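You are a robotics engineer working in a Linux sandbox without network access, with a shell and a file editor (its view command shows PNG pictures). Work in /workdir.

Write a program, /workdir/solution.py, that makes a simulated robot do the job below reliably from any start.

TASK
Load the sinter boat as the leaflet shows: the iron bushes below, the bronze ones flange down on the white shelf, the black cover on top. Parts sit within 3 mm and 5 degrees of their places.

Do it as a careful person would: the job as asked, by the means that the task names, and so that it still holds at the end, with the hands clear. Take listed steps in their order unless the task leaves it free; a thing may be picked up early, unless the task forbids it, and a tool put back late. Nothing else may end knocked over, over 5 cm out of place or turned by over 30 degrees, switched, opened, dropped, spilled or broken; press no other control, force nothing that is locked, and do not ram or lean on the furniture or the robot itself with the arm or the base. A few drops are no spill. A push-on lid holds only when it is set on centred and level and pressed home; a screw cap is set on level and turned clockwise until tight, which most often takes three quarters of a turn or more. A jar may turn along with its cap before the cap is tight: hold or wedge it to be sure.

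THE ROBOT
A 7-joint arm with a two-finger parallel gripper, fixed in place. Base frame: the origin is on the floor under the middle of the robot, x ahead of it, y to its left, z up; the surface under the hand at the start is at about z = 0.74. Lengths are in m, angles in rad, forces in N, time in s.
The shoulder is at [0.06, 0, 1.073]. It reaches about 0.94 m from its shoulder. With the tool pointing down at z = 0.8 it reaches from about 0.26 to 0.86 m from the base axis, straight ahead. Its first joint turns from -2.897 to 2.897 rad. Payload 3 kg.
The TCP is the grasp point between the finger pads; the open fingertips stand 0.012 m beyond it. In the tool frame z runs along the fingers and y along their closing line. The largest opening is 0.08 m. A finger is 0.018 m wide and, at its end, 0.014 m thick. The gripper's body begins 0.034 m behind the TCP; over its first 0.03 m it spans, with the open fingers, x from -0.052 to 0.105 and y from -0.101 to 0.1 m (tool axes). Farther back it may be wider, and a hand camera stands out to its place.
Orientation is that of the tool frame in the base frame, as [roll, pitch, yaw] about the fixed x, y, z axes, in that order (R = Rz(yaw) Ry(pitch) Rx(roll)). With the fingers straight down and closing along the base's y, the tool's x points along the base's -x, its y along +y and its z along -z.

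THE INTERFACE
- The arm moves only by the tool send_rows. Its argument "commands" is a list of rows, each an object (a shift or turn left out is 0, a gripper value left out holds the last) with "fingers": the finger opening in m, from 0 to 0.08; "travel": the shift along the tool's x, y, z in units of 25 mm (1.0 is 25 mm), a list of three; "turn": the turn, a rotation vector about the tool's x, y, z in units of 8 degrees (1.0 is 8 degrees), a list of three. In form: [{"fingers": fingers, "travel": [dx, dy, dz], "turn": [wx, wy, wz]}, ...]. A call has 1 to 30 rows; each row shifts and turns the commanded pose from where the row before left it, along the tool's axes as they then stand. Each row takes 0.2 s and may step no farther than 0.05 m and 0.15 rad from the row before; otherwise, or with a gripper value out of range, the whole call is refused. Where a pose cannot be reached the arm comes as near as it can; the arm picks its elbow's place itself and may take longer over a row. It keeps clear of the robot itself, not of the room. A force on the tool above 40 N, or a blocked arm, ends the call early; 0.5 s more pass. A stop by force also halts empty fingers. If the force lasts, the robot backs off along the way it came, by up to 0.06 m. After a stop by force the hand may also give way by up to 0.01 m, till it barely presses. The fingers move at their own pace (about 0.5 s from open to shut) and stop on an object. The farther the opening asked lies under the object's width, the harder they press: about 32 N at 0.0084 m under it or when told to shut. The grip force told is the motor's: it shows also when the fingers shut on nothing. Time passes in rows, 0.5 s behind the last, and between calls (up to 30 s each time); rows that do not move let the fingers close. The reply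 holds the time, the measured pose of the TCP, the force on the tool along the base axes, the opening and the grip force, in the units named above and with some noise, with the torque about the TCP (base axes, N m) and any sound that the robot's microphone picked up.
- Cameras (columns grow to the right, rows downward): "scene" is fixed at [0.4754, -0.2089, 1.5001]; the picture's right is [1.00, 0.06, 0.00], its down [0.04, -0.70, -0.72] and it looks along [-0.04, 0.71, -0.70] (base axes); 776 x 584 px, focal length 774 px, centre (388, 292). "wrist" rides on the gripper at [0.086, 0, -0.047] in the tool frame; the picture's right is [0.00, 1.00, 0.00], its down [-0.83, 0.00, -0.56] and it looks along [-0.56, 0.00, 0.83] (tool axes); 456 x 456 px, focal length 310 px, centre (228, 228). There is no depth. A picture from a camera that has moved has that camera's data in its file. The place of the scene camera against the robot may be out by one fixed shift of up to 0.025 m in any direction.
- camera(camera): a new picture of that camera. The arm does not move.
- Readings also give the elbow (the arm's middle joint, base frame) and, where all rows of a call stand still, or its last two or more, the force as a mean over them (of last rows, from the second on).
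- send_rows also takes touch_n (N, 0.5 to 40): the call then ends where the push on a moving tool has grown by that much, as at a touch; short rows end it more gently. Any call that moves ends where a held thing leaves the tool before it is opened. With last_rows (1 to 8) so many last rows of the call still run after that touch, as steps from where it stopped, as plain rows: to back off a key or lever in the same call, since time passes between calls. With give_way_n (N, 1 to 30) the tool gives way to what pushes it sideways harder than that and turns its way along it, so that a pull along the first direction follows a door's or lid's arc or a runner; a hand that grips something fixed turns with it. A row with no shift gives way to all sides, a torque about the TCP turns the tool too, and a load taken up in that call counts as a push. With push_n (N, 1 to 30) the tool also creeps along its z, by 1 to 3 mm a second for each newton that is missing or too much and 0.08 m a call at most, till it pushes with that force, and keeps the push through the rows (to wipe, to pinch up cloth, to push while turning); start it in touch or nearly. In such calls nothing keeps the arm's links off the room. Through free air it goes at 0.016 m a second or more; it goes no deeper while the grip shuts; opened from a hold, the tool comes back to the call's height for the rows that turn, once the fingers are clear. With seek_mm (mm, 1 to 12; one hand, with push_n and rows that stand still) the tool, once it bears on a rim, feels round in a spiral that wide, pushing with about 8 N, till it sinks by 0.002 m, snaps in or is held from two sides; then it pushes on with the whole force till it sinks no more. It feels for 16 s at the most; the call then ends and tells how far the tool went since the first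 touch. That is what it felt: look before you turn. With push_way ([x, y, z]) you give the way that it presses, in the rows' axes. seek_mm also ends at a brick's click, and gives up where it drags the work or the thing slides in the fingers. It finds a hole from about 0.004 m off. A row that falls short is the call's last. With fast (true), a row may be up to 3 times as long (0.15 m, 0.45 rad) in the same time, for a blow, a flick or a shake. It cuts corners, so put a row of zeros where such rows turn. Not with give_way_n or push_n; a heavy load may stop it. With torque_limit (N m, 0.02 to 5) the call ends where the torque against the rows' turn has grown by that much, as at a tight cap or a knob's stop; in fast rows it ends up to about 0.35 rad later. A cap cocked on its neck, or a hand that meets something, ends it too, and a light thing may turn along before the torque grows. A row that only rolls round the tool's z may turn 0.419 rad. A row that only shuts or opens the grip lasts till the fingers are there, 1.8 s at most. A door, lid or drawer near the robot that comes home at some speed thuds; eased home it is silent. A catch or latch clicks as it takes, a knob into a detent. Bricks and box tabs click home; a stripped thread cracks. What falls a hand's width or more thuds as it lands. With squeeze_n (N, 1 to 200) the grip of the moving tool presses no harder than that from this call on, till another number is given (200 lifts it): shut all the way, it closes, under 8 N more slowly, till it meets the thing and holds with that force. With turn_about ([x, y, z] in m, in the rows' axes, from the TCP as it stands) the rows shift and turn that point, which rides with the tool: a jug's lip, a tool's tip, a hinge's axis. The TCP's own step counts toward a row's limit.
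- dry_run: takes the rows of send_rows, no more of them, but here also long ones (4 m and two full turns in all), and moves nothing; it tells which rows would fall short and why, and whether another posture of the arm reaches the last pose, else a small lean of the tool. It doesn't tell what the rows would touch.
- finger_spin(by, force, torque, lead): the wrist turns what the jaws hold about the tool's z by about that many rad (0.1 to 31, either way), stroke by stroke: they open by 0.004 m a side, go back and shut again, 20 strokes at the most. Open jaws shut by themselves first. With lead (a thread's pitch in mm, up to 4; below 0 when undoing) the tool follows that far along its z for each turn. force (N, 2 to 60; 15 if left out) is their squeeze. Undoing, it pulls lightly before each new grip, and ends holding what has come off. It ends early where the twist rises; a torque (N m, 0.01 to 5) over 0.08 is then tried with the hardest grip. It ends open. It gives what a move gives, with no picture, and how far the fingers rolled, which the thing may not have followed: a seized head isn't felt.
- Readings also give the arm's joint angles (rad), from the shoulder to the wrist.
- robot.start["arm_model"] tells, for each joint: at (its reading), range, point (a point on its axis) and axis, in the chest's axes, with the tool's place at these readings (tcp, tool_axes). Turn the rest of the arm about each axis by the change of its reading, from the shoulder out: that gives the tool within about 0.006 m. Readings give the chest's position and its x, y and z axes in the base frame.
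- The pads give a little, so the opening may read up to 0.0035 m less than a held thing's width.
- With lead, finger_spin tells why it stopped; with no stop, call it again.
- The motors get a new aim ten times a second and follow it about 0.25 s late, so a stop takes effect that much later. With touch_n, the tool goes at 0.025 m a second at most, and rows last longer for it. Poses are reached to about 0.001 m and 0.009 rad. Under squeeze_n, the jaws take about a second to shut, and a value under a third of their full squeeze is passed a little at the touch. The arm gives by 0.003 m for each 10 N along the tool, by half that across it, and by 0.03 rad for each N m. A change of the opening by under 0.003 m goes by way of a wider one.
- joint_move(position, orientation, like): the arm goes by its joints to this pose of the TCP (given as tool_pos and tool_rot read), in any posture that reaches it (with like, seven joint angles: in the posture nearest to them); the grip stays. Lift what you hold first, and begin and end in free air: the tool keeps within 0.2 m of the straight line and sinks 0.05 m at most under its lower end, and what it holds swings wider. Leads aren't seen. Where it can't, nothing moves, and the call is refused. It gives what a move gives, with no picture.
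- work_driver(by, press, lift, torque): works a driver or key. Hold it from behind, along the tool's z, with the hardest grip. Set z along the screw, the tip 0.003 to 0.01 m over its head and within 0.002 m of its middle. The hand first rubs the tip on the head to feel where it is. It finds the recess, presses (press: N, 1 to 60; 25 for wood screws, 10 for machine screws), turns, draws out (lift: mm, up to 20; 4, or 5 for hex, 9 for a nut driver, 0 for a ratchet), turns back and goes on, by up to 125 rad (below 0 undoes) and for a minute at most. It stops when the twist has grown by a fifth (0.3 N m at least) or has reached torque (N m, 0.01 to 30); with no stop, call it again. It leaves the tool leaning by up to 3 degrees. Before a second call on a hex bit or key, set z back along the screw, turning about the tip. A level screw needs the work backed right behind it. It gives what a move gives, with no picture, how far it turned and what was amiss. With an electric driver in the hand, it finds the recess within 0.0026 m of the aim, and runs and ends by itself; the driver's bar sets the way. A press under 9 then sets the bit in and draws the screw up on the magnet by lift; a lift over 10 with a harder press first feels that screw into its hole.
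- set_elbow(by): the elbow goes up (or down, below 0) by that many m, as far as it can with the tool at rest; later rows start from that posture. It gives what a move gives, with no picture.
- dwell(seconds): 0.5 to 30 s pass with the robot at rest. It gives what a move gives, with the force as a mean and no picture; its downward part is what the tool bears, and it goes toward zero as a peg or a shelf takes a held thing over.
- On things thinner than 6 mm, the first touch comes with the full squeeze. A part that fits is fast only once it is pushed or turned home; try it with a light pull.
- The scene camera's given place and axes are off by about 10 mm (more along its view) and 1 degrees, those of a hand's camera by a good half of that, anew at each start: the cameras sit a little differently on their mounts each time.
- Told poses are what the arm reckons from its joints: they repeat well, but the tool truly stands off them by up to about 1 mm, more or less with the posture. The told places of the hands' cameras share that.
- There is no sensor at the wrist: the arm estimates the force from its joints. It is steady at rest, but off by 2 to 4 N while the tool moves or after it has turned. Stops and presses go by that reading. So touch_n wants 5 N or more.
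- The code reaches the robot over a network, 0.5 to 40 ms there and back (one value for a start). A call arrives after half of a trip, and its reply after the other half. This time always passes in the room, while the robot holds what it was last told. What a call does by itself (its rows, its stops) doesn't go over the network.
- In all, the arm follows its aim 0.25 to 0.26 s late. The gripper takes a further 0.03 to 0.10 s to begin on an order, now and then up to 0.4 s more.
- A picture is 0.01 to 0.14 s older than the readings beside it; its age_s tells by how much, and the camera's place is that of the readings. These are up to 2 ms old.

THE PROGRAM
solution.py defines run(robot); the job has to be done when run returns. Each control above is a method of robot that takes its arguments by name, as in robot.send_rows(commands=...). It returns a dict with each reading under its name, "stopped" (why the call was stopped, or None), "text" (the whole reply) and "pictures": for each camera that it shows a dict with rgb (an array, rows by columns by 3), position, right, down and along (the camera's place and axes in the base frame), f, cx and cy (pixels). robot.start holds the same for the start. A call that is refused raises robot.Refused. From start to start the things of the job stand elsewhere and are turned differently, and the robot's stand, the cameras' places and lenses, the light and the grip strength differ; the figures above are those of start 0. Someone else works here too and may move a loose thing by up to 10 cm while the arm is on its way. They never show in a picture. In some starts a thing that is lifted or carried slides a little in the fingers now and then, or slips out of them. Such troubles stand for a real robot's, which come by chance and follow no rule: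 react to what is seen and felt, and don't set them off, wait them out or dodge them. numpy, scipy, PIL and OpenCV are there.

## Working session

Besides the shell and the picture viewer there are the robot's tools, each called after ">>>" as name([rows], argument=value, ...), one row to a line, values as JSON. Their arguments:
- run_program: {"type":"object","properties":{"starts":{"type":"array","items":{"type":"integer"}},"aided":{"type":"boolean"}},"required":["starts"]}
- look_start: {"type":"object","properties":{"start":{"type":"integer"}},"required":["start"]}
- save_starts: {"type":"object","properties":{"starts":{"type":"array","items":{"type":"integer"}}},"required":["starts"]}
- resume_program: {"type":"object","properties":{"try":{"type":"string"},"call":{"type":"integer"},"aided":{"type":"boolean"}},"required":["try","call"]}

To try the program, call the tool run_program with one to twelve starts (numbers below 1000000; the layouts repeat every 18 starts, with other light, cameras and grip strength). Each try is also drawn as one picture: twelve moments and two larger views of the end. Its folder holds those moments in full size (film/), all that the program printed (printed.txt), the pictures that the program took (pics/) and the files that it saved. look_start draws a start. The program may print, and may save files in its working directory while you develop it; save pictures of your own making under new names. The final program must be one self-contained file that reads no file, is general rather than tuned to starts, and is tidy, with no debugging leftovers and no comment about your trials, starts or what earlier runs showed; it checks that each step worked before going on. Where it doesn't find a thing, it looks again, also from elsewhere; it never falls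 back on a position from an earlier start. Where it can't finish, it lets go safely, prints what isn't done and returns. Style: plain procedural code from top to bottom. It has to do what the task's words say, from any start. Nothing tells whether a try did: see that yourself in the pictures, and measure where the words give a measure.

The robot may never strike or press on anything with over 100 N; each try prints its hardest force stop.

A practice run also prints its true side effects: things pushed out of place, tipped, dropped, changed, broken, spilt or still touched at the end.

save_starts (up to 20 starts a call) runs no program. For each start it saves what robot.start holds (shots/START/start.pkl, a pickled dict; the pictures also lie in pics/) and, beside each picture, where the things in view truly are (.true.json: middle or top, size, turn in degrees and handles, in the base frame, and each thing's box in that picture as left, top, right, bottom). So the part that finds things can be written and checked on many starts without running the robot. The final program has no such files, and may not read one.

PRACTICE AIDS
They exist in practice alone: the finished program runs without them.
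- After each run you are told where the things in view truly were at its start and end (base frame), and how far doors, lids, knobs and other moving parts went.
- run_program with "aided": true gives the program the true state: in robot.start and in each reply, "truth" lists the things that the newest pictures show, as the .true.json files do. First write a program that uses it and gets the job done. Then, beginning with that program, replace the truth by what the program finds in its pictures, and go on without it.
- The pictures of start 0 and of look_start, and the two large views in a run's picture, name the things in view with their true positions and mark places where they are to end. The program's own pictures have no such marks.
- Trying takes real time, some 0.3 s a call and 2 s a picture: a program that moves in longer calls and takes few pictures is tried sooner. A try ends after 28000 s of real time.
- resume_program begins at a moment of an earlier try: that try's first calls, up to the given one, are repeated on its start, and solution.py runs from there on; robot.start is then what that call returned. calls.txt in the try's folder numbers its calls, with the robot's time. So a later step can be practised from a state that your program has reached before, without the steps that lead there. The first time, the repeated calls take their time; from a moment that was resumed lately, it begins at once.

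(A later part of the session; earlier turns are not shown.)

```bash
cd /workdir && sed -n 1000,1480p solution.py
```

```text
@functools.lru_cache(maxsize=64)
def hand_shape(opening):
    """Middles, half sizes and edge points of the hand's boxes, with a margin round its body."""
    boxes = hand_boxes(opening)
    middles, halves = boxes.mean(1), (boxes[:, 1] - boxes[:, 0]) / 2
    halves[6:] += 0.002
    return middles, halves, (middles[:, None] + halves[:, None] * BOX_MARKS).reshape(-1, 3)


def room(tool, opening, bodies):
    """The hand's least gap to the table and the bodies, each weighed by its trust."""
    middles, halves, corners = hand_shape(opening)
    corners = at(tool, corners)
    lowest = corners[:, 2].min()
    least = TRUST["table"] * (lowest - TABLE)
    for body in sorted(bodies, key=lambda body: norm(body["pos"] - tool["pos"])):
        if least <= 0 or norm(body["pos"] - tool["pos"]) > 0.55:
            break
        points = at(body, rims(body["kind"]))
        if points[:, 2].max() > lowest - 0.04:
            apart = outside(np.abs(within(tool, points)[:, None] - middles) - halves).min()
            least = min(least, TRUST.get(body["kind"], 1) * min(apart, gap(body, corners).min()))
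    return least


def room_for(part, bodies):
    """The least gap between a thing and the table or the bodies."""
    points = at(part, rims(part["kind"]))
    gaps = [min(gap(body, points).min(), gap(part, at(body, rims(body["kind"]))).min())
            for body in bodies if norm(body["pos"] - part["pos"]) < 0.5]
    return min(gaps + [points[:, 2].min() - TABLE])


def crowding(space):
    return 1.5 * max(0.0, 1 - space / 0.008) ** 2 + 6 * (space < 0.002)


def carried(tool, grip):
    """Where a thing is, given its pose in the tool's axes."""
    return thing(grip["kind"], at(tool, grip["pos"]), tool["rot"] @ grip["rot"])


def grip_on(tool, part):
    return thing(part["kind"], within(tool, part["pos"]), tool["rot"].T @ part["rot"])


def tool_for(grip, place):
    rot = place["rot"] @ grip["rot"].T
    return pose(place["pos"] - rot @ grip["pos"], rot)


def endwise(grip):
    """Whether the pads meet a bush or prop at its ends or rims, so that it cannot be stood up."""
    return grip["kind"] in ROUND and abs(grip["rot"][1, 2]) > 0.25


@functools.lru_cache(maxsize=None)
def pad_marks(kind, by_the_ends):
    """Points of a part that the pads may meet, each with the radius of the part round it."""
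    if kind in FLAT:
        return np.array([(x, y, z, 0) for x in np.arange(-0.104, 0.105, 0.004)
                         for y in (-0.027, 0.027) for z in np.arange(0, 0.009, 0.002)])
    if by_the_ends:
        return np.array([(r * np.cos(t), r * np.sin(t), z, 0) for _, _, z0, z1, radius in solids(kind, "rods")
                         for z in np.linspace(z0, z1, 12) for r in (0.7 * radius, radius)
                         for t in np.arange(24) * np.pi / 12])
    return np.array([(0, 0, z, radius) for _, _, z0, z1, radius in solids(kind, "rods")
                     for z in np.arange(z0, z1, 0.001)])


def bite(grip):
    """Where the pads meet a part: its width there, its offset between them, the length in touch."""
    marks = pad_marks(grip["kind"], endwise(grip))
    x, y, z = at(grip, marks[:, :3]).T
    on_pads = (np.abs(x) < 0.008) & (z > -0.009) & (z < 0.011)
    if not on_pads.any():
        return 0.0, 0.0, 0.0
    sides = np.array([y + marks[:, 3], marks[:, 3] - y])[:, on_pads]
    left, right = sides.max(1)
    touching = (sides > sides.max(1, keepdims=True) - 0.0012).sum(1).min()
    return left + right, (left - right) / 2, 0.001 * touching * (left + right > 0.015)


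def flange_risk(tool, part, width):
    """The cost of the fingers passing close to a bronze bush's flange as they shut on its shank."""
    on_shank = part["kind"] == "bronze" and width < 0.022 and not endwise(grip_on(tool, part))
    return 1500 * max(0, 0.0045 - room(tool, 0.03, [part])) if on_shank else 0.0


def edge_risk(grip):
    """The cost of a pad catching little more than the upper edge of a plate's side."""
    if grip["kind"] not in FLAT:
        return 0.0
    x, y, z = at(grip, pad_marks(grip["kind"], False)[:, :3]).T
    tops = [z[(np.abs(x) < 0.008) & (side * y > 0)].min(initial=0.012) for side in (-1, 1)]
    return 2000 * max(0, max(tops) - 0.008)


def snag_risk(tool):
    """The cost of closing the same way, or at the same height, as where taking a part went wrong."""
    return sum(4 * (abs(tool["rot"][:, 1] @ snag["rot"][:, 1]) > 0.9) + (abs((tool["pos"] - snag["pos"])[2]) < 0.0015)
               for snag in snags if norm(tool["pos"] - snag["pos"]) < 0.015)


def lever(tool, part):
    """How far a plate's middle lies to the side of the fingers, so that its weight may swing it."""
    return norm((middle(part) - tool["pos"])[:2]) if part["kind"] in FLAT else 0.0


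def tipped(part, angle):
    """A standing part tipped over the edge of its foot, about its own x."""
    edge = at(part, [0, -np.sign(angle) * solids(part["kind"], "rods")[0][4], 0])
    rot = turn(angle * part["rot"][:, 0])
    return thing(part["kind"], edge + rot @ (part["pos"] - edge), rot @ part["rot"])


def round_holds(part):
    """A bush or prop as it may be held, its y along the closing line; the fingers may tip a tall one."""
    ends = [part] + ([upended(part)] if part["kind"] == "iron" and lean(part) > 1 else [])
    tips = TIPS if part["kind"] == "prop" and lean(part) < 0.1 else TIPS[:1]
    for body in ends:
        axis = body["rot"][:, 2]
        across = np.cross(UP, axis if norm(axis[:2]) > 0.1 else body["pos"] - arm["shoulder"])
        across = unit(across - axis * (across @ axis))
        for angle in np.radians(np.arange(0, 360, 15)):
            y = turn(axis * angle) @ across
            held = thing(body["kind"], body["pos"], np.column_stack([np.cross(y, axis), y, axis]))
            if abs(y[2]) < 0.45:
                yield from ((3 * bool(tip) + 4 * abs(tip), tipped(held, tip)) for tip in tips)


def round_grasps(part):
    """Ways to take a bush or prop across its axis: cost, tool, and the part as it is then held."""
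    for extra, held in round_holds(part):
        for tilt in np.radians(np.arange(-136, 137, 8)):
            rot = held["rot"] @ DOWN @ turn([0, tilt, 0])
            for k, height in enumerate(GRIP_HEIGHTS[part["kind"]] if rot[2, 2] < -0.6 else ()):
                for short, lower in ((0, 0), (0.005, 0), (0.009, 0), (0.012, 0), (0.013, 0.005), (0.015, 0.006)):
                    cost = extra + 2 * abs(tilt) + 1 + rot[2, 2] + abs(rot[2, 1]) + 0.15 * k + 60 * short + 200 * lower
                    yield cost, pose(at(held, [0, 0, height - lower]) - short * rot[:, 2], rot), held


def end_grasps(part):
    """Ways to take a lying bush or prop by its ends."""
    axis = part["rot"][:, 2]
    centre = at(part, [0, 0, solids(part["kind"], "rods")[-1][3] / 2])
    for y in (axis, -axis) if abs(axis[2]) < 0.45 else ():
        x = unit(np.cross(y, UP))
        for tilt in np.radians(np.arange(-48, 49, 8)):
            rot = np.column_stack([x, y, np.cross(x, y)]) @ DOWN @ turn([0, tilt, 0])
            for short in (0, 0.005, 0.009, 0.012):
                yield 6 + 2 * abs(tilt) + 60 * short, pose(centre - short * rot[:, 2], rot), part


def skew_grasps(part):
    """Ways to get hold of a lying bush or prop askew, good only for moving it to a better spot."""
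    angles = itertools.product(range(0, 360, 15), (0, -20, 20), range(-48, 49, 12))
    for yaw, skew, tilt in np.radians(list(angles)) if abs(part["rot"][2, 2]) < 0.45 else ():
        tool = pose(middle(part), about_z(yaw) @ turn([skew, 0, 0]) @ DOWN @ turn([0, tilt, 0]))
        if endwise(grip_on(tool, part)):
            yield 12 + 2 * abs(tilt) + 6 * abs(skew), tool, part


def plate_grasps(part):
    """Ways to take a plate across its width."""
    for half_turn in (0, np.pi):
        held = dict(part, rot=part["rot"] @ about_z(half_turn))
        for tilt in np.radians([0, -8, 8, -16, 16, 24, 32, 40]):
            for skew in np.radians([0, -5, 5, -9, 9, -12, 12, -16, 16, -20, 20]):
                rot = held["rot"] @ turn([skew, 0, 0]) @ DOWN @ turn([0, tilt, 0])
                for x in (0, -0.012, 0.012, -0.032, 0.032, -0.078, 0.078):
                    for y in (0, -0.005, 0.005, -0.008, 0.008):
                        for z in (0.006, 0.009):
                            cost = 2 * abs(tilt) + 4 * abs(skew) + 40 * abs(x) + 30 * abs(y) + 40 * z
                            yield cost, pose(at(held, [x, y, z]), rot), held


def plan_place(grip, place, opening):
    """The cost and the tool's pose for setting the held part at its place; None if there is no way."""
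    options = []
    for angle in np.radians(np.arange(0, 360, 15 if grip["kind"] in ROUND else 180)):
        tool = tool_for(grip, dict(place, rot=about_z(angle) @ place["rot"]))
        options.append((0.5 * abs(np.sin(angle)) + 0.05 * abs(to_polar(tool)[3] - EASY_SPIN), tool))
    best = None
    for cost, tool in sorted(options, key=lambda option: option[0]):
        if best and cost >= best[0]:
            break
        space = room(tool, opening, things())
        if space > 0.003 and (not best or cost + crowding(space) < best[0]) and in_reach(tool):
            best = (cost + crowding(space), tool)
    return best


def way_out(tool, opening, held, others):
    """The shift, mostly none, after which hand and part can rise past the loaded plates; or None."""
    roofs = [body for body in others if "step" in body and body["kind"] in FLAT
             and gap(body, middle(held)) < 0.15 and body["pos"][2] > middle(held)[2]]
    lifts = np.outer(np.arange(0.008, 0.13, 0.006), UP) if roofs else []
    if any(room(shifted(tool, lift), opening, roofs) < 0.003 for lift in lifts):
        return None
    for aside in [np.zeros(3)] + [about_z(k * np.pi / 4) @ [length, 0, 0.002]
                                  for length in (0.015, 0.03, 0.05) for k in range(8)]:
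        moved = shifted(held, aside)
        if (all(room_for(shifted(moved, lift), roofs) > 0.004 for lift in lifts)
                and (not aside.any() or min(room_for(moved, others), room(shifted(tool, aside), opening, others)) > 0)):
            return aside
    return None


def squared(grip):
    """The grip once the pads have turned the part parallel to themselves."""
    x, y = grip["rot"][:, 0], np.array([0.0, 1.0, 0.0])
    return grip if endwise(grip) else dict(grip, rot=np.column_stack([x, y, np.cross(x, y)]))


def plan_grasp(part, place=None, without=()):
    """The best way to take the part, and whether it can go straight to the place; or None."""
    others, best, placings = things(part, *without), None, {}
    families = (round_grasps, end_grasps, skew_grasps) if part["kind"] in ROUND else (plate_grasps,)
    options = [option for family in families for option in family(part)]
    for cost, tool, held in sorted(options, key=lambda option: option[0]):
        if best and cost >= best["cost"]:
            break
        spare = spare_reach(tool)
        if spare < 0.001:
            continue
        cost += snag_risk(tool)
        width, offset, _ = bite(grip_on(tool, part))
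        for slack in (0.015, 0.008):
            opening = round(min(0.08, width + 2 * abs(offset) + slack), 3)
            lift = max(0, TABLE + 0.0013 - at(tool, hand_shape(opening)[2])[:, 2].min())
            trial = shifted(tool, lift * UP)
            grip = grip_on(trial, held)
            width, offset, touching = bite(grip)
            total = (cost + 40 * (0.015 - slack) + 60 * max(0, 0.012 - touching) + 30 * max(0, 0.02 - spare)
                     + 200 * max(0, 0.004 - spare) + 0.05 * abs(to_polar(trial)[3] - EASY_SPIN) + edge_risk(grip))
            if touching < 0.003 + 0.1 * lever(trial, part) or lift > 0.014 or best and total >= best["cost"]:
                continue
            space = room(trial, opening, others)
            if space < (0.002 if part["kind"] in ROUND else 0.001) or room(trial, opening, [part]) < 0.002:
                continue
            grip["pos"][1] -= offset
            square = abs(trial["rot"][:, 1] @ part["rot"][:, 2]) < 0.05
            firm = square and touching > 0.0035 and lever(trial, part) < 0.04
            key = tuple(np.round(np.r_[grip["pos"] * 500, grip["rot"][2] * 30, firm]))
            if key not in placings:
                placings[key] = firm and place and plan_place(grip, place, round(width + 0.008, 3))
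            tilt = 0 if endwise(grip) else np.arctan2(grip["rot"][0, 2], -grip["rot"][2, 2])
            detour = 3 + 5 * max(0, tilt - 0.85, -0.6 - tilt)
            total += crowding(space) + flange_risk(trial, part, width)
            total += placings[key][0] if placings[key] else detour
            if (not best or total < best["cost"]) and in_reach(trial):
                aside = way_out(trial, opening, held, others)
                if aside is not None:
                    best = {"cost": total, "tool": trial, "opening": opening, "width": width,
                            "grip": squared(grip), "direct": bool(placings[key]), "aside": aside}
    return best


def slide_starts(plate, side, way):
    """Poses from which shut fingers can push a plate's side or drag it by its top, each with its options."""
    for spin, tilt in itertools.product(np.pi / 2 * np.arange(4), (0, 0.3, -0.3)):
        rot = about_z(heading(way) + spin) @ DOWN @ turn([0, tilt, 0])
        tips = hand_shape(0.0)[2][:2 * len(BOX_MARKS)] @ rot.T
        over = (0.002 - tips[:, 2].min()) * UP
        yield pose(side - ((tips @ way).max() + 0.004) * way + over, rot), {"touch_n": 12}
        if not tilt and middle(plate)[2] < TABLE + PLATE:
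            yield pose(at(plate, [PITCH / 2, 0, PLATE]) + over, rot), {"push_n": 8}


def plan_slide(plate):
    """The start, the shift and the options of a slide after which the plate can be taken; or None."""
    others = things(plate)
    sides = at(plate, [(-0.105, 0, 0), (0.105, 0, 0), (0, -0.027, 0), (0, 0.027, 0)])
    for length, side in itertools.product((0.03, 0.045, 0.06, 0.09, 0.13, 0.18), sides):
        way = unit((plate["pos"] - side) * [1, 1, 0])
        shifts = np.outer(np.linspace(0, length, 12), way)
        gaps = [room_for(shifted(plate, shift + 0.002 * UP), others) for shift in shifts]
        if min(gaps) < min(0, gaps[0]) - 0.002 or not on_the_table(sides + shifts[-1]):
            continue
        starts = [(first, options) for first, options in slide_starts(plate, side, way)
                  if room(first, 0.0, [plate]) > 0.001 and in_reach(first) and in_reach(shifted(first, shifts[-1]))
                  and all(room(shifted(first, shift), 0.0, others) > 0.002 for shift in shifts)]
        grasp = starts and plan_grasp(shifted(plate, shifts[-1]), None, [plate])
        if grasp and grasp["cost"] < 10:
            return starts[0][0], shifts[-1], starts[0][1]
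    return None


def free_table(points):
    """How far round each point the table was seen to be bare."""
    return sample(table["free"], (points - table["corner"])[:, :2] / CELL)


def plan_set_down(grip, opening):
    """The tool's pose for standing the held part on a free spot of the table, as upright as can be."""
    rows, columns = np.nonzero(table["free"][::6, ::6] > 0.045)
    spots = table["corner"] + 6 * CELL * np.column_stack([columns, rows, 0 * rows])
    radius = norm((spots - arm["shoulder"])[:, :2])
    spots = spots[(radius > 0.42) & (radius < 0.72)]
    space = np.min([gap(body, spots + 0.01 * UP) for body in things()]
                   + [norm(spots - ghost) for ghost in ghosts] + [free_table(spots)], 0)
    spots = spots[np.argsort(0.1 * norm(spots - arm["tool"]["pos"]) - np.minimum(space, 0.11))][:150:3]
    wanted = np.pi / 2 if endwise(grip) else 0.0
    tilts = sorted(np.radians(np.arange(-48, 53, 2)), key=lambda tilt: 0.1 * abs(tilt)
                   + abs(lean({"rot": DOWN @ turn([0, tilt, 0]) @ grip["rot"]}) - wanted))
    for tilt in tilts:
        for spot in spots:
            for spin in (0, EASY_SPIN, np.pi, -EASY_SPIN):
                rot = about_z(heading(spot - arm["shoulder"]) + spin) @ DOWN @ turn([0, tilt, 0])
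                tool = pose(spot - rot @ grip["pos"], rot)
                foot = at(carried(tool, grip), rims(grip["kind"]))
                hand = at(tool, hand_shape(opening)[2])
                tool = shifted(tool, (TABLE - min(foot[:, 2].min(), hand[:, 2].min() - 0.001)) * UP)
                if (to_polar(tool)[1] > 0.4 and free_table(foot).min() > 0.025
                        and room(tool, opening, things()) > 0.0035
                        and room_for(shifted(carried(tool, grip), 0.02 * UP), things()) > 0.015 and in_reach(tool)):
                    return tool
    raise Trouble("no free spot on the table")


def viewpoint(point, distance, spin, unlike=()):
    """A free pose, near the given spin, from which the camera sees the point otherwise than those views."""
    bearing, options = heading(point - arm["shoulder"]), []
    plates = [body for body in things() if body["kind"] in FLAT and 0.004 < gap(body, point) < 0.1]
    for turned in spin + np.pi / 8 * np.arange(-12, 13):
        for tilt in (0.2, 0.0, 0.45, -0.25):
            rot = about_z(bearing + turned) @ DOWN @ turn([0, tilt, 0])
            ray = rot @ arm["lens"]["rot"] @ unit(np.array([0, -0.2, 1]))
            alike = sum(ray @ unit(point - camera(view)["pos"]) > 0.93 for view in unlike)
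            hidden = any(hidden_by(plate, point[None], point - distance * ray, -0.003)[0] for plate in plates)
            for farther in (1, 1.25, 1.6):
                cost = 0.3 * abs(turned - spin) + 0.8 * abs(tilt - 0.2) + farther + 2 * alike + 3 * hidden
                options.append((cost, pose(point - farther * distance * ray - rot @ arm["lens"]["pos"], rot)))
    for _, tool in sorted(options, key=lambda option: option[0]):
        if spare_reach(tool) > 0.01 and room(tool, 0.08, things()) > 0.015 and in_reach(tool):
            return tool
    raise Trouble("no place to look from")


def way_to(goal, opening):
    """The poses up, and those across and down to the goal, no higher than needed to pass clear; or None."""
    start, step = arm["aim"], 0.025 if arm["held"] else 0.04
    reserve = min(0.008, spare_reach(start), spare_reach(goal)) - 0.001

    def clear(tool):
        part = arm["held"] and carried(tool, arm["held"])
        return (spare_reach(tool) > reserve and room(tool, opening, things()) > 0.012
                and (not part or room_for(part, things()) > 0.012 + lever(tool, part)))

    lifts = (0, 0.02, 0.04, 0.06, 0.09, 0.13, 0.18, 0.25)
    for steepest, lift, radius in itertools.product((1.0, 0.06, 0.0), lifts, (1.0, 0.6, 0.45)):
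        height = max(start["pos"][2], goal["pos"][2]) + lift
        ends = [shifted(tool, min(steepest, height - tool["pos"][2]) * UP) for tool in (start, goal)]
        inner = [from_polar(p[0], min(p[1], radius), height, *p[3:]) for p in map(to_polar, ends)]
        across = [ends[0]]
        for stop in inner + ends[1:]:
            across += between(across[-1], stop, step)
        if all(map(clear, across)) and all(map(in_reach, ends + across[1:-1:2])):
            return between(start, ends[0], 0.025), across + between(ends[1], goal, 0.025)
    return None


def go(goal, fingers=None):
    """Takes the tool to the goal; an arm that is twisted or at a dead end goes by way of its plain posture."""
    opening = round(max(arm["opening"], fingers or 0), 3)
    way = abs(arm["joints"][2]) < (1.9 if arm["held"] else 1.3) and way_to(goal, opening)
    if not way:
        untwist()
        way = way_to(goal, opening)
    if not way:
        raise Trouble("no clear way for the hand")
    move(way[0] + way[1], fingers, len(way[0]))
# ---------------------------------------------------------------- keeping track of things

SURE = 0.6  # a thing with a lower score is looked at again before it is believed
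# The hand's arcs over the table: radius, height, slant, first bearing and number of pictures.
# The last one shows the strip next to the robot, to which a part may roll.
ARCS = ((0.42, 1.02, 0.2, 0.75, 6), (0.66, 1.0, 0.12, -0.66, 7), (0.3, 1.0, 0.45, 0.9, 5))


def look_at(point, distance=0.2, spin=None, unlike=(), fingers=None):
    go(viewpoint(point, distance, to_polar(arm["tool"])[3] if spin is None else spin, unlike), fingers)
    return snap()


def sweep(bearing, shift, arcs):
    """Pictures of the table to both sides of a bearing."""
    views = []
    for radius, height, slant, first, count in arcs:
        for angle in np.linspace(first, -first, count) + shift * np.sign(first):
            stop = from_polar(bearing + angle, radius, height, 0, 0, slant)
            if room(stop, 0.08, things()) > 0.015:
                go(stop, 0.08)
                views.append(snap())
    return views


def telling(views, body, others):
    """The views that would show a fair share of the body's outline."""
    return [view for view in views if outline(view, body, others)[3] > 0.2]


def measure(part, views):
    """The thing as the views show it near where it was; None if it is not there."""
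    others, kind = things(part), part["kind"]
    if kind in MIDDLE:
        settle = settle_round if kind in ROUND else settle_plate
        body = settle(part, views, others, floor_under(middle(part), others))
    else:
        body = best_of([fit(part, views, LEVEL, others, WIDE)], views, others)
    shares = [0.0] + [agreement(body, [view], others) for view in telling(views, body, others)]
    there = body["score"] > 0.33 and shares[-1] > min(0.3, 0.55 * max(shares))
    return body if there and (kind not in MIDDLE or plausible(body, views, others)) else None


def refit(body, view, others, span=0.003):
    """A thing that stands level at a known height, moved sideways to where the view shows it."""
    near = slide_onto(body, [view], grid(span, 0.0005), others)[0]
    return best_of([fit(near, [view], SLIDING, others, NEAR)], [view], others)


def forget(body):
    for group in world.values():
        group[:] = [other for other in group if other is not body]


def missing(kind):
    return COUNT[kind] - sum(body["kind"] == kind for body in things())


def covered(body):
    """Whether a plate lies over a loaded part."""
    return any(other["pos"][2] > body["pos"][2] + 0.02 and norm((other["pos"] - body["pos"])[:2]) < 0.12
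               for other in things() if other["kind"] in FLAT)


def drop_the_gone(views, area):
    """Forgets the things in the area that the views show to be no longer there."""
    for body in world["loose"] + ([] if any(map(missing, FLAT)) else world["loaded"][::-1]):
        loose = any(body is other for other in world["loose"])
        near = showing(telling(views, body, things(body)), body["pos"] + 0.065 * UP, things(body), 3)
        if len(near) > 1 and np.abs(body["pos"] - area[0])[:2].max() < area[1] and (loose or not covered(body)):
            found = measure(body, near[::-1])
            if found and loose:
                body.update(found)
            elif not found or norm(middle(found) - middle(body)) > 0.007:
                forget(body)


def candidates(kind, views, area):
    """What might be a missing thing, on the table, the boat or the stack; the likeliest first."""
    boat = world["fixed"][0]
    levels = [(TABLE, area)]
    if kind in MIDDLE and norm((boat["pos"] - area[0])[:2]) < area[1] + 0.1:
        heights = [boat["pos"][2] + z for z in (BASE_TOP, SHELF_TOP, SHELF_TOP + SHOULDER)]
        levels += [(z, (boat["pos"], 0.18)) for z in heights
                   if z == heights[0] or any(body["pos"][2] + 0.06 > z for body in world["loaded"])]
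    found = []
    for level, where in levels:
        if missing(kind) > sum(body["score"] > SURE for body in found):
            found += (find_round if kind in ROUND else find_slab)(kind, views, where, things(), level)
    return sorted(found, key=lambda body: 0.06 * norm(body["pos"] - area[0]) / area[1] - body["score"]
                  + 0.15 * sum(norm(middle(body) - ghost) < 0.02 for ghost in ghosts if kind in MIDDLE))


def confirmed(part):
    """A part that was poorly seen, as two closer views show it; None if it is not there."""
    views = []
    try:
        for _ in range(2):
            views.append(look_at(middle(part), 0.2 if part["kind"] in ROUND else 0.25, unlike=views, fingers=0.08))
    except Trouble:
        return None
    found = measure(part, views)
    if found and part["kind"] in ROUND:
        return found if weakest_half(found, views, things()) > 0.2 else None
    return found if found and found["score"] > 0.42 else None


def clashes(part):
```

```bash
cd /workdir && sed -n 1480,1980p solution.py
```

```text
def clashes(part):
    """Whether a bush or prop would take the same room as a known one."""
    return part["kind"] in ROUND and any(overlap(part, other) for other in things() if other["kind"] in ROUND)


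def find_the_missing(views, area, kinds=tuple(COUNT)):
    """Adds the missing things that the views show; takes a closer look at the doubtful ones."""
    for kind in kinds:
        doubts = 0
        for body in candidates(kind, views, area) if missing(kind) else []:
            if not missing(kind) or doubts == 4 or clashes(body):
                continue
            if kind in MIDDLE and body["score"] < SURE:
                seen, body = body, confirmed(body)
                if not body or clashes(body):
                    ghosts.append(middle(seen))
                    doubts += 1
                    continue
            world["loose"].append(body)


def search(point):
    """Looks round a point from three sides and brings what is known of that place up to date."""
    out = (point - arm["shoulder"]) * [1, 1, 0]
    point = np.r_[(point - unit(out) * max(0, norm(out) - 0.82))[:2], TABLE + 0.02]
    views = []
    for _ in range(3):
        views.append(look_at(point, 0.3, unlike=views, fingers=0.08))
    find_the_missing(views, (point, 0.26), FLAT)
    drop_the_gone(views, (point, 0.18))
    find_the_missing(views, (point, 0.26))


def search_everywhere(shift):
    boat = world["fixed"][0]
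    views = sweep(heading(boat["pos"] - arm["shoulder"]), shift, ARCS)
    find_the_missing(views, (boat["pos"], 0.62), FLAT)
    drop_the_gone(views, (boat["pos"], 0.62))
    find_the_missing(views, (boat["pos"], 0.62))


def locate_boat(shift):
    """The boat, roughly, and the views of a sweep over the table round it."""
    scene = make_view(arm["robot"].camera(camera="scene")["pictures"]["scene"] if shift
                      else arm["robot"].start["pictures"]["scene"])
    guess = find_boat(scene)
    centre = guess["pos"] if guess else at_height(scene, scene["centre"], TABLE)
    views = sweep(heading(centre - arm["shoulder"]), shift, ARCS[:2])
    likely = sorted(views, key=lambda view: -outline(view, guess)[3])[:3] if guess and not shift else views
    boat = highest(filter(None, map(find_boat, likely)))
    if not boat:
        raise Trouble("the boat was not found")
    boat = thing("boat", np.r_[boat["pos"][:2], TABLE + 0.004], about_z(heading(boat["rot"][:, 0])))
    if heading(boat["rot"].T @ (boat["pos"] - arm["shoulder"])) < 0:
        boat["rot"] = boat["rot"] @ about_z(np.pi)
    return boat, views


def measure_boat(boat, views):
    """Looks at the boat from all sides and fits the hand camera's mount on it; gives it and the new views."""
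    close = []
    for spin, tilt, distance in ((-1.4, 0.25, 0.24), (0, -0.05, 0.22), (0, 0.45, 0.22),
                                 (1.57, 0, 0.2), (1.57, 0.45, 0.22), (3.0, 0.15, 0.22)):
        rot = about_z(heading(boat["rot"][:, 1]) + spin) @ DOWN @ turn([0, tilt, 0])
        eye = at(boat, [0, 0, 0.025]) - distance * rot @ arm["lens"]["rot"][:, 2]
        tool = pose(eye - rot @ arm["lens"]["pos"], rot)
        if in_reach(tool) and room(tool, 0.08, things()) > 0.015:
            go(tool)
            close.append(snap())
    marks = at(boat, [(x, y, BASE_TOP) for x in (-END, 0, END) for y in (-0.03, 0, 0.03)])
    wide = [view for view in views if in_sight(view, marks).sum() >= 5]
    for span, used in ((0.021, close), (0.012, close + wide), (0.005, close + wide)):
        seen = [boat_in(view, boat, span) for view in used]
        used = [(view, body) for view, body in zip(used, seen) if body["score"] > 0.4]
        if len(used) < 3:
            raise Trouble("the boat was not seen well enough")
        boat, misfit = calibrate(boat, *zip(*used))
    if misfit > 1.5:
        raise Trouble("the pictures of the boat do not agree")
    return thing("boat", np.r_[boat["pos"][:2], TABLE + 0.004], about_z(heading(boat["rot"][:, 0]))), close


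def survey(shift):
    """Finds the boat, the leaflet, the free parts of the table and all that lies on it."""
    boat, views = locate_boat(shift)
    area = (boat["pos"], 0.62)
    learn_table_colour(views)
    world["fixed"] = list(filter(None, [boat, find_leaflet(views, area)]))
    boat, close = measure_boat(boat, views)
    world["fixed"] = list(filter(None, [boat, thing("fixture", boat["pos"] - 0.004 * UP, boat["rot"]),
                                        find_leaflet(views, area)]))
    bare = bare_table(views, area)
    table["corner"] = np.r_[area[0][:2] - area[1], TABLE]
    table["outline"] = table_outline(bare, table["corner"])
    table["free"] = CELL * cv2.distanceTransform(bare, cv2.DIST_L2, 3)
    find_the_missing(views + close, area)


def find_the_work():
    """Surveys the table; where that fails, does it again from other places."""
    for shift in (0, 0.15, -0.15):
        for group in list(world.values()) + [ghosts, snags]:
            group.clear()
        mount.update(shift=np.zeros(3), turn=np.eye(3))
        try:
            return survey(shift)
        except Trouble as trouble:
            print("Trouble:", trouble)
    raise Hopeless("the work was not found")

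# ---------------------------------------------------------------- the job

# kind, place along the boat, height of its foot over the boat's, and length of the peg that it goes over
STEPS = ([("iron", x, BASE_TOP, 0.016) for x in (0, -PITCH, PITCH)]
         + [("prop", x, BASE_TOP, 0.010) for x in (-END, END)]
         + [("shelf", 0, BASE_TOP + SHOULDER, 0.016)]
         + [("bronze", x, SHELF_TOP, 0.012) for x in (0, -PITCH, PITCH)]
         + [("prop", x, SHELF_TOP, 0.008) for x in (-END, END)]
         + [("cover", 0, SHELF_TOP + SHOULDER, 0.016)])
HOVER = 0.055
SPIGOT = 0.011  # fingers that shut no farther squeeze a prop fully, yet leave none dangling by its spigot
PATIENCE = 24  # attempts in a row that may pass without the load growing


def place_of(step):
    boat = world["fixed"][0]
    return thing(step[0], at(boat, [step[1], 0, step[2]]), boat["rot"])


def steps_left():
    return [step for step in STEPS if not any(body["step"] == step for body in world["loaded"])]


def sits_at(body, place):
    off = body["pos"] - place["pos"]
    return (body["kind"] == place["kind"] and norm(off[:2]) < 0.0035 and abs(off[2]) < 0.0025
            and lean(body) < 0.08 and (body["kind"] in ROUND or abs(body["rot"][2, 0]) < 0.025))


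def bearers(place):
    """The things whose pegs or spigots the part at this place goes over."""
    if place["pos"][2] < TABLE + 0.03:
        return world["fixed"][:1]
    if place["kind"] == "bronze":
        return [body for body in world["loaded"] if body["kind"] == "shelf"]
    return [body for body in world["loaded"] if body["kind"] == "prop"
            and 0.03 < (place["pos"] - body["pos"])[2] < 0.06
            and (place["kind"] in FLAT or norm((place["pos"] - body["pos"])[:2]) < 0.02)]


def centred(point, place):
    """A peg's middle, drawn toward the place by a part of the play, so that the stack stays plumb."""
    point = np.r_[point[:2], place["pos"][2]]
    off = place["pos"] - point
    return point + 0.5 * off / max(1, norm(off) / 0.0014)


def sight_peg(step):
    """Where the foot of the held bush or prop belongs, from its peg as it is now seen."""
    place, hover = place_of(step), arm["aim"]
    bearer = bearers(place)[0]
    seen = refit(bearer, check_grip(), things(bearer))
    if seen["score"] < 0.4:
        straight(shifted(hover, -0.025 * unit(hover["rot"][:, 0] * [1, 1, 0])))
        seen = highest([seen, refit(bearer, check_grip(), things(bearer))])
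        straight(hover)
    if seen["score"] < 0.3:
        raise Trouble("the peg is not to be seen")
    way = seen["rot"][:, 0] * np.sign(seen["rot"][:, 0] @ place["rot"][:, 0])
    return centred(seen["pos"] + (0 if bearer["kind"] == "prop" else step[1]) * way, place)


def sight_spigots(step):
    """The place of a plate, from its two spigots, each seen from above."""
    place = place_of(step)
    rot = place["rot"] @ about_z(np.pi) @ DOWN
    ends = []
    for prop in sorted(bearers(place), key=lambda prop: prop["pos"] @ rot[:, 0]):
        go(pose(prop["pos"] + (SHOULDER + 0.07) * UP - 0.05 * rot[:, 0], rot), 0.08)
        seen = refit(prop, snap(), things(prop))
        if seen["score"] < 0.3:
            raise Trouble("a spigot is not to be seen")
        ends.append(seen["pos"])
    return thing(step[0], centred(np.mean(ends, 0), place), about_z(heading(ends[1] - ends[0])))


def loose_parts(*kinds):
    return [body for body in world["loose"] if body["kind"] in kinds]


def choose(kind, place):
    """The part of that kind that is easiest to take, and a way to take it."""
    for shift in (0.15, -0.15, 0.0):
        if not loose_parts(kind):
            search_everywhere(shift)
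    if not loose_parts(kind):
        raise Hopeless("no %s was found" % kind)
    options = [(part, plan_grasp(part, place)) for part in loose_parts(kind)]
    return min(options, key=lambda option: (option[1]["cost"] if option[1] else 99) - option[0]["score"])


def strays():
    """The loose parts that lie on the boat or are hemmed in, the highest first."""
    boat = world["fixed"][0]
    found = [part for part in loose_parts(*MIDDLE) if part.get("hemmed")
             or (np.abs(within(boat, at(part, rims(part["kind"])))[:, :2]) < [0.105, 0.04]).all(1).any()]
    return sorted(found, key=lambda part: -middle(part)[2])


def count_the_seated():
    """Counts as loaded the loose parts that sit at a place still to be filled."""
    for step in steps_left():
        place = place_of(step)
        for part in [part for part in loose_parts(step[0]) if sits_at(part, place)][:1]:
            forget(part)
            world["loaded"].append(dict(part, pos=np.r_[part["pos"][:2], place["pos"][2]], step=step))


def remeasure(part, views):
    """Brings the part's pose up to date; tells how far it lies from what was thought."""
    found = measure(part, views)
    if not found:
        forget(part)
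        ghosts.append(middle(part))
        raise Trouble("the %s is not where it was" % part["kind"])
    others = things(part)
    level = floor_under(middle(found), others)
    if lean(found) < 0.02 and abs(found["pos"][2] - level) < 0.003:
        found = thing(found["kind"], np.r_[found["pos"][:2], level], about_z(heading(found["rot"][:, 0])))
        found = refit(found, views[-1], others)
    off = norm(middle(found) - middle(part))
    part.update(found)
    return off


def approach(part, plan, place):
    """Measures the part closely and brings the hand over it; tells how to take it, or None."""
    arm["site"] = part["pos"]
    spin = to_polar(plan["tool"])[3] if plan else np.pi
    views = [look_at(middle(part), 0.2 if part["kind"] in ROUND else 0.25, spin, fingers=0.08)]
    seen = refit(part, views[0], things(part), 0.006)
    if plan and seen["score"] > 0.5 and lean(part) < 0.03:
        part.update(seen)
    else:
        views.append(look_at(middle(part), 0.2, spin, views))
        remeasure(part, views)
    sure = False
    for _ in range(4):
        plan = plan_grasp(part, place)
        if not plan:
            return None
        go(shifted(plan["tool"], HOVER * UP), plan["opening"])
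        if sure:
            return plan
        views.append(snap())
        sure = remeasure(part, views) < 0.004
    raise Trouble("the pictures of the %s do not agree" % part["kind"])


def take(part, plan):
    """Lowers the open hand over the part, shuts it, and draws the part out from under any plate."""
    if feel(plan["tool"]) > 0.003:
        snags.append(plan["tool"])
        raise Trouble("the hand touched something on its way down")
    grip = grip_on(arm["tool"], carried(plan["tool"], plan["grip"]))
    set_fingers(SPIGOT if part["kind"] == "prop" else 0.0)
    if not (NARROWEST if endwise(grip) else plan["width"] - 0.005) < arm["opening"] < plan["width"] + 0.003:
        snags.append(plan["tool"])
        ghosts.append(middle(part))
        raise Trouble("the fingers did not shut on the %s" % part["kind"])
    forget(part)
    grip["pos"][1] = plan["grip"]["pos"][1]
    arm["held"] = dict(plan["grip"], pos=grip["pos"])
    if plan["aside"].any():
        straight(shifted(arm["aim"], plan["aside"]), 0.01)


def check_grip():
    """Looks at the held part and takes account of where it sits in the fingers; gives the view."""
    view = snap()
    tool, views = view["tool"], [dict(view, margin=0.0005)]
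    part = carried(tool, arm["held"])
    slid = slide_onto(part, views, np.outer(np.arange(-0.012, 0, 0.0004), UP))[0]
    from_the_side = norm(unit(camera(view)["pos"] - middle(part))[:2]) > 0.45
    if from_the_side and agreement(slid, views) > agreement(part, views) + 0.1:
        part = slid
    if part["kind"] in FLAT:
        play = (0.002, 0.0003, 0.002, 0.001, 0.1, 0.05)
        part = best_of([fit(part, views, play, (), reaches, tool["rot"]) for reaches in (WIDE, (16, 12) + WIDE)], views)
        part = shifted(part, -bite(grip_on(tool, part))[1] * tool["rot"][:, 1])
    arm["held"] = grip_on(tool, part)
    return dict(view, held=part)


def opened(by):
    return round(min(0.08, arm["opening"] + by), 3)


def let_go(by=0.01):
    """Opens the fingers by that much and lifts the hand clear."""
    arm["held"] = None
    set_fingers(opened(by))
    rise(HOVER)


def set_down():
    """Stands the held part on a free spot of the table, from where it can be taken anew."""
    tool = plan_set_down(arm["held"], opened(0.025))
    go(shifted(tool, 0.03 * UP))
    arm["site"] = tool["pos"]
    feel(shifted(tool, -0.012 * UP), 6)
    check_hold()
    part = carried(arm["tool"], arm["held"])
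    if lean(part) < 0.5:
        part = thing(part["kind"], np.r_[part["pos"][:2], TABLE], about_z(heading(part["rot"][:, 0])))
    world["loose"].append(dict(part, score=1.0))
    let_go(0.025)


def lower_over_peg(place, peg):
    """Lowers the held part to its seat; where it stops short, looks at the grip again and tries round about."""
    misses = [about_z(angle) @ [0.0024, 0, 0] for angle in np.radians([120, 240, 0, 180, 300, 60])]
    for miss in [np.zeros(3)] * 2 + misses:
        tool = tool_for(arm["held"], place)
        trial = shifted(tool, miss)
        straight(shifted(trial, (peg + 0.009) * UP))
        straight(shifted(trial, (peg + 0.005) * UP))
        feel(shifted(trial, -0.006 * UP))
        if 0.002 < (arm["tool"]["pos"] - tool["pos"])[2] < peg - 0.002:
            feel(shifted(trial, -0.002 * UP), 14)
        check_hold()
        if (arm["tool"]["pos"] - tool["pos"])[2] < min(0.006, peg - 0.0035):
            return
        straight(shifted(trial, (peg + 0.025) * UP))
        check_grip()
    raise Trouble("the %s does not go over its peg" % place["kind"])


def check_seat(step, place):
    """Sees that the part just let go sits at its place, and counts it as loaded."""
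    views = [snap()]
    seen = refit(place, views[0], things())
    proof = seen
    if step[0] in FLAT:
        views.append(look_at(middle(place), 0.25, unlike=views, fingers=0.08))
        level, free = (best_of([fit(seen, views, play, things(), WIDE)], views, things()) for play in (SLIDING, FREE))
        proof = level if level["score"] > free["score"] - 0.04 else free
    if proof["score"] < 0.4 or not sits_at(proof, place):
        raise Trouble("the %s does not sit at its place" % step[0])
    world["loaded"].append(dict(seen, step=step))


def seat(step, place):
    """Carries the held part to its place, sets it over its peg and lets go."""
    kind, _, _, peg = step
    plan = plan_place(arm["held"], place, opened(0.01))
    if not plan:
        return set_down()
    arm["site"] = place["pos"]
    place = carried(plan[1], arm["held"])
    go(shifted(plan[1], (peg + 0.025) * UP))
    if kind in ROUND:
        place["pos"] = sight_peg(step)
    else:
        check_grip()
    lower_over_peg(place, peg)
    let_go()
    check_seat(step, place)


def put_aside(part):
    """Moves a part to a free spot of the table; tells whether there was a way to take it."""
    plan = approach(part, plan_grasp(part), None)
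    if plan:
        take(part, plan)
        set_down()
    return bool(plan)


def slide_free(plate):
    """Slides a plate to where the fingers can get round it; tells whether there was a way."""
    plan = plan_slide(plate)
    if plan:
        first, shift, options = plan
        go(shifted(first, HOVER * UP), 0.0)
        if feel(first) > 0.003:
            raise Trouble("the hand touched something on its way down")
        send([first] * 3 + between(first, shifted(first, shift), 0.004), **options)
        plate["pos"] = plate["pos"] + (arm["tool"]["pos"] - first["pos"]) * [1, 1, 0]
        rise(HOVER)
        search(plate["pos"])
    return bool(plan)


def make_room(part):
    """Clears the way to a part that cannot be taken: slides it, moves a neighbour or the top of the stack."""
    if part["kind"] in FLAT and slide_free(part):
        return
    neighbours = [other for other in loose_parts(*MIDDLE) if other is not part and gap(other, middle(part)) < 0.13]
    neighbours.sort(key=lambda other: (not plan_grasp(part, None, [other]), gap(other, middle(part))))
    stack = sorted(world["loaded"], key=lambda body: STEPS.index(body["step"]))
    part["hemmed"] = bool(plan_grasp(part, None, neighbours + stack))
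    if not part["hemmed"] or not any(map(put_aside, neighbours + stack[-1:])):
        raise Trouble("there is no way to take the %s" % part["kind"])


def bushes_sit(place):
    """Whether the bushes that the plate at this place will cover are seen on their pegs."""
    view = look_at(place["pos"] - 0.02 * UP, 0.22, EASY_SPIN, fingers=0.08)
    seen = [(refit(part, view, things(part)), place_of(part["step"]))
            for part in world["loaded"] if part["kind"] in ("iron", "bronze") and not covered(part)]
    return all(part["score"] > 0.4 and sits_at(part, peg) for part, peg in seen)


def load(step):
    """One attempt at a step; whatever lies astray is cleared away first."""
    place, astray = place_of(step), strays()
    arm["site"] = place["pos"]
    if step[0] in FLAT and not astray:
        if not bushes_sit(place):
            search(place["pos"])
            count_the_seated()
            if steps_left()[0] != step or strays():
                return
        place = sight_spigots(step)
    if astray:
        part = astray[0]
        place = place if len(astray) == 1 and part["kind"] == step[0] and step[0] in ROUND else None
        plan = plan_grasp(part, place)
    else:
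        part, plan = choose(step[0], place)
    plan = approach(part, plan, place)
    if not plan:
        return make_room(part)
    take(part, plan)
    if plan["direct"]:
        seat(step, place)
    else:
        set_down()


def recover():
    """Puts down what is still held, lifts the hand clear and finds out where the parts now are."""
    site = arm["tool"]["pos"] if arm["held"] and not holding() else arm["site"]
    if holding():
        rise(0.025)
        set_down()
    else:
        let_go()
    search(site)
    if any(map(missing, MIDDLE)):
        search(world["fixed"][0]["pos"])
    if any(map(missing, MIDDLE)):
        search_everywhere(0.0)
    count_the_seated()


def load_the_boat():
    """Does the steps in their order; after a trouble, looks at what has happened and goes on from there."""
    troubled, fewest, attempts = False, len(STEPS), 0
    while steps_left() and attempts < PATIENCE:
        attempts += 1
        try:
            if troubled:
                recover()
                troubled = False
            else:
                load(steps_left()[0])
        except Trouble as trouble:
            print("Trouble:", trouble)
            troubled = True
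        if len(steps_left()) < fewest:
            fewest, attempts = len(steps_left()), 0


def withdraw():
    """Sets down whatever is still held, right where it is, and lifts the open hand clear."""
    try:
        if holding():
            feel(shifted(arm["tool"], (TABLE - arm["tool"]["pos"][2]) * UP))
            let_go()
        go(arm["home"], 0.08)
    except Trouble as trouble:
        print("The hand stays where it is:", trouble)


def run(robot):
    connect(robot)
    try:
        find_the_work()
        load_the_boat()
    except Hopeless as reason:
        print("Giving up:", reason)
    withdraw()
    if steps_left():
        print("Not done:", ", ".join(step[0] for step in steps_left()))
    else:
        print("Done: all twelve parts were seen at their places.")
```

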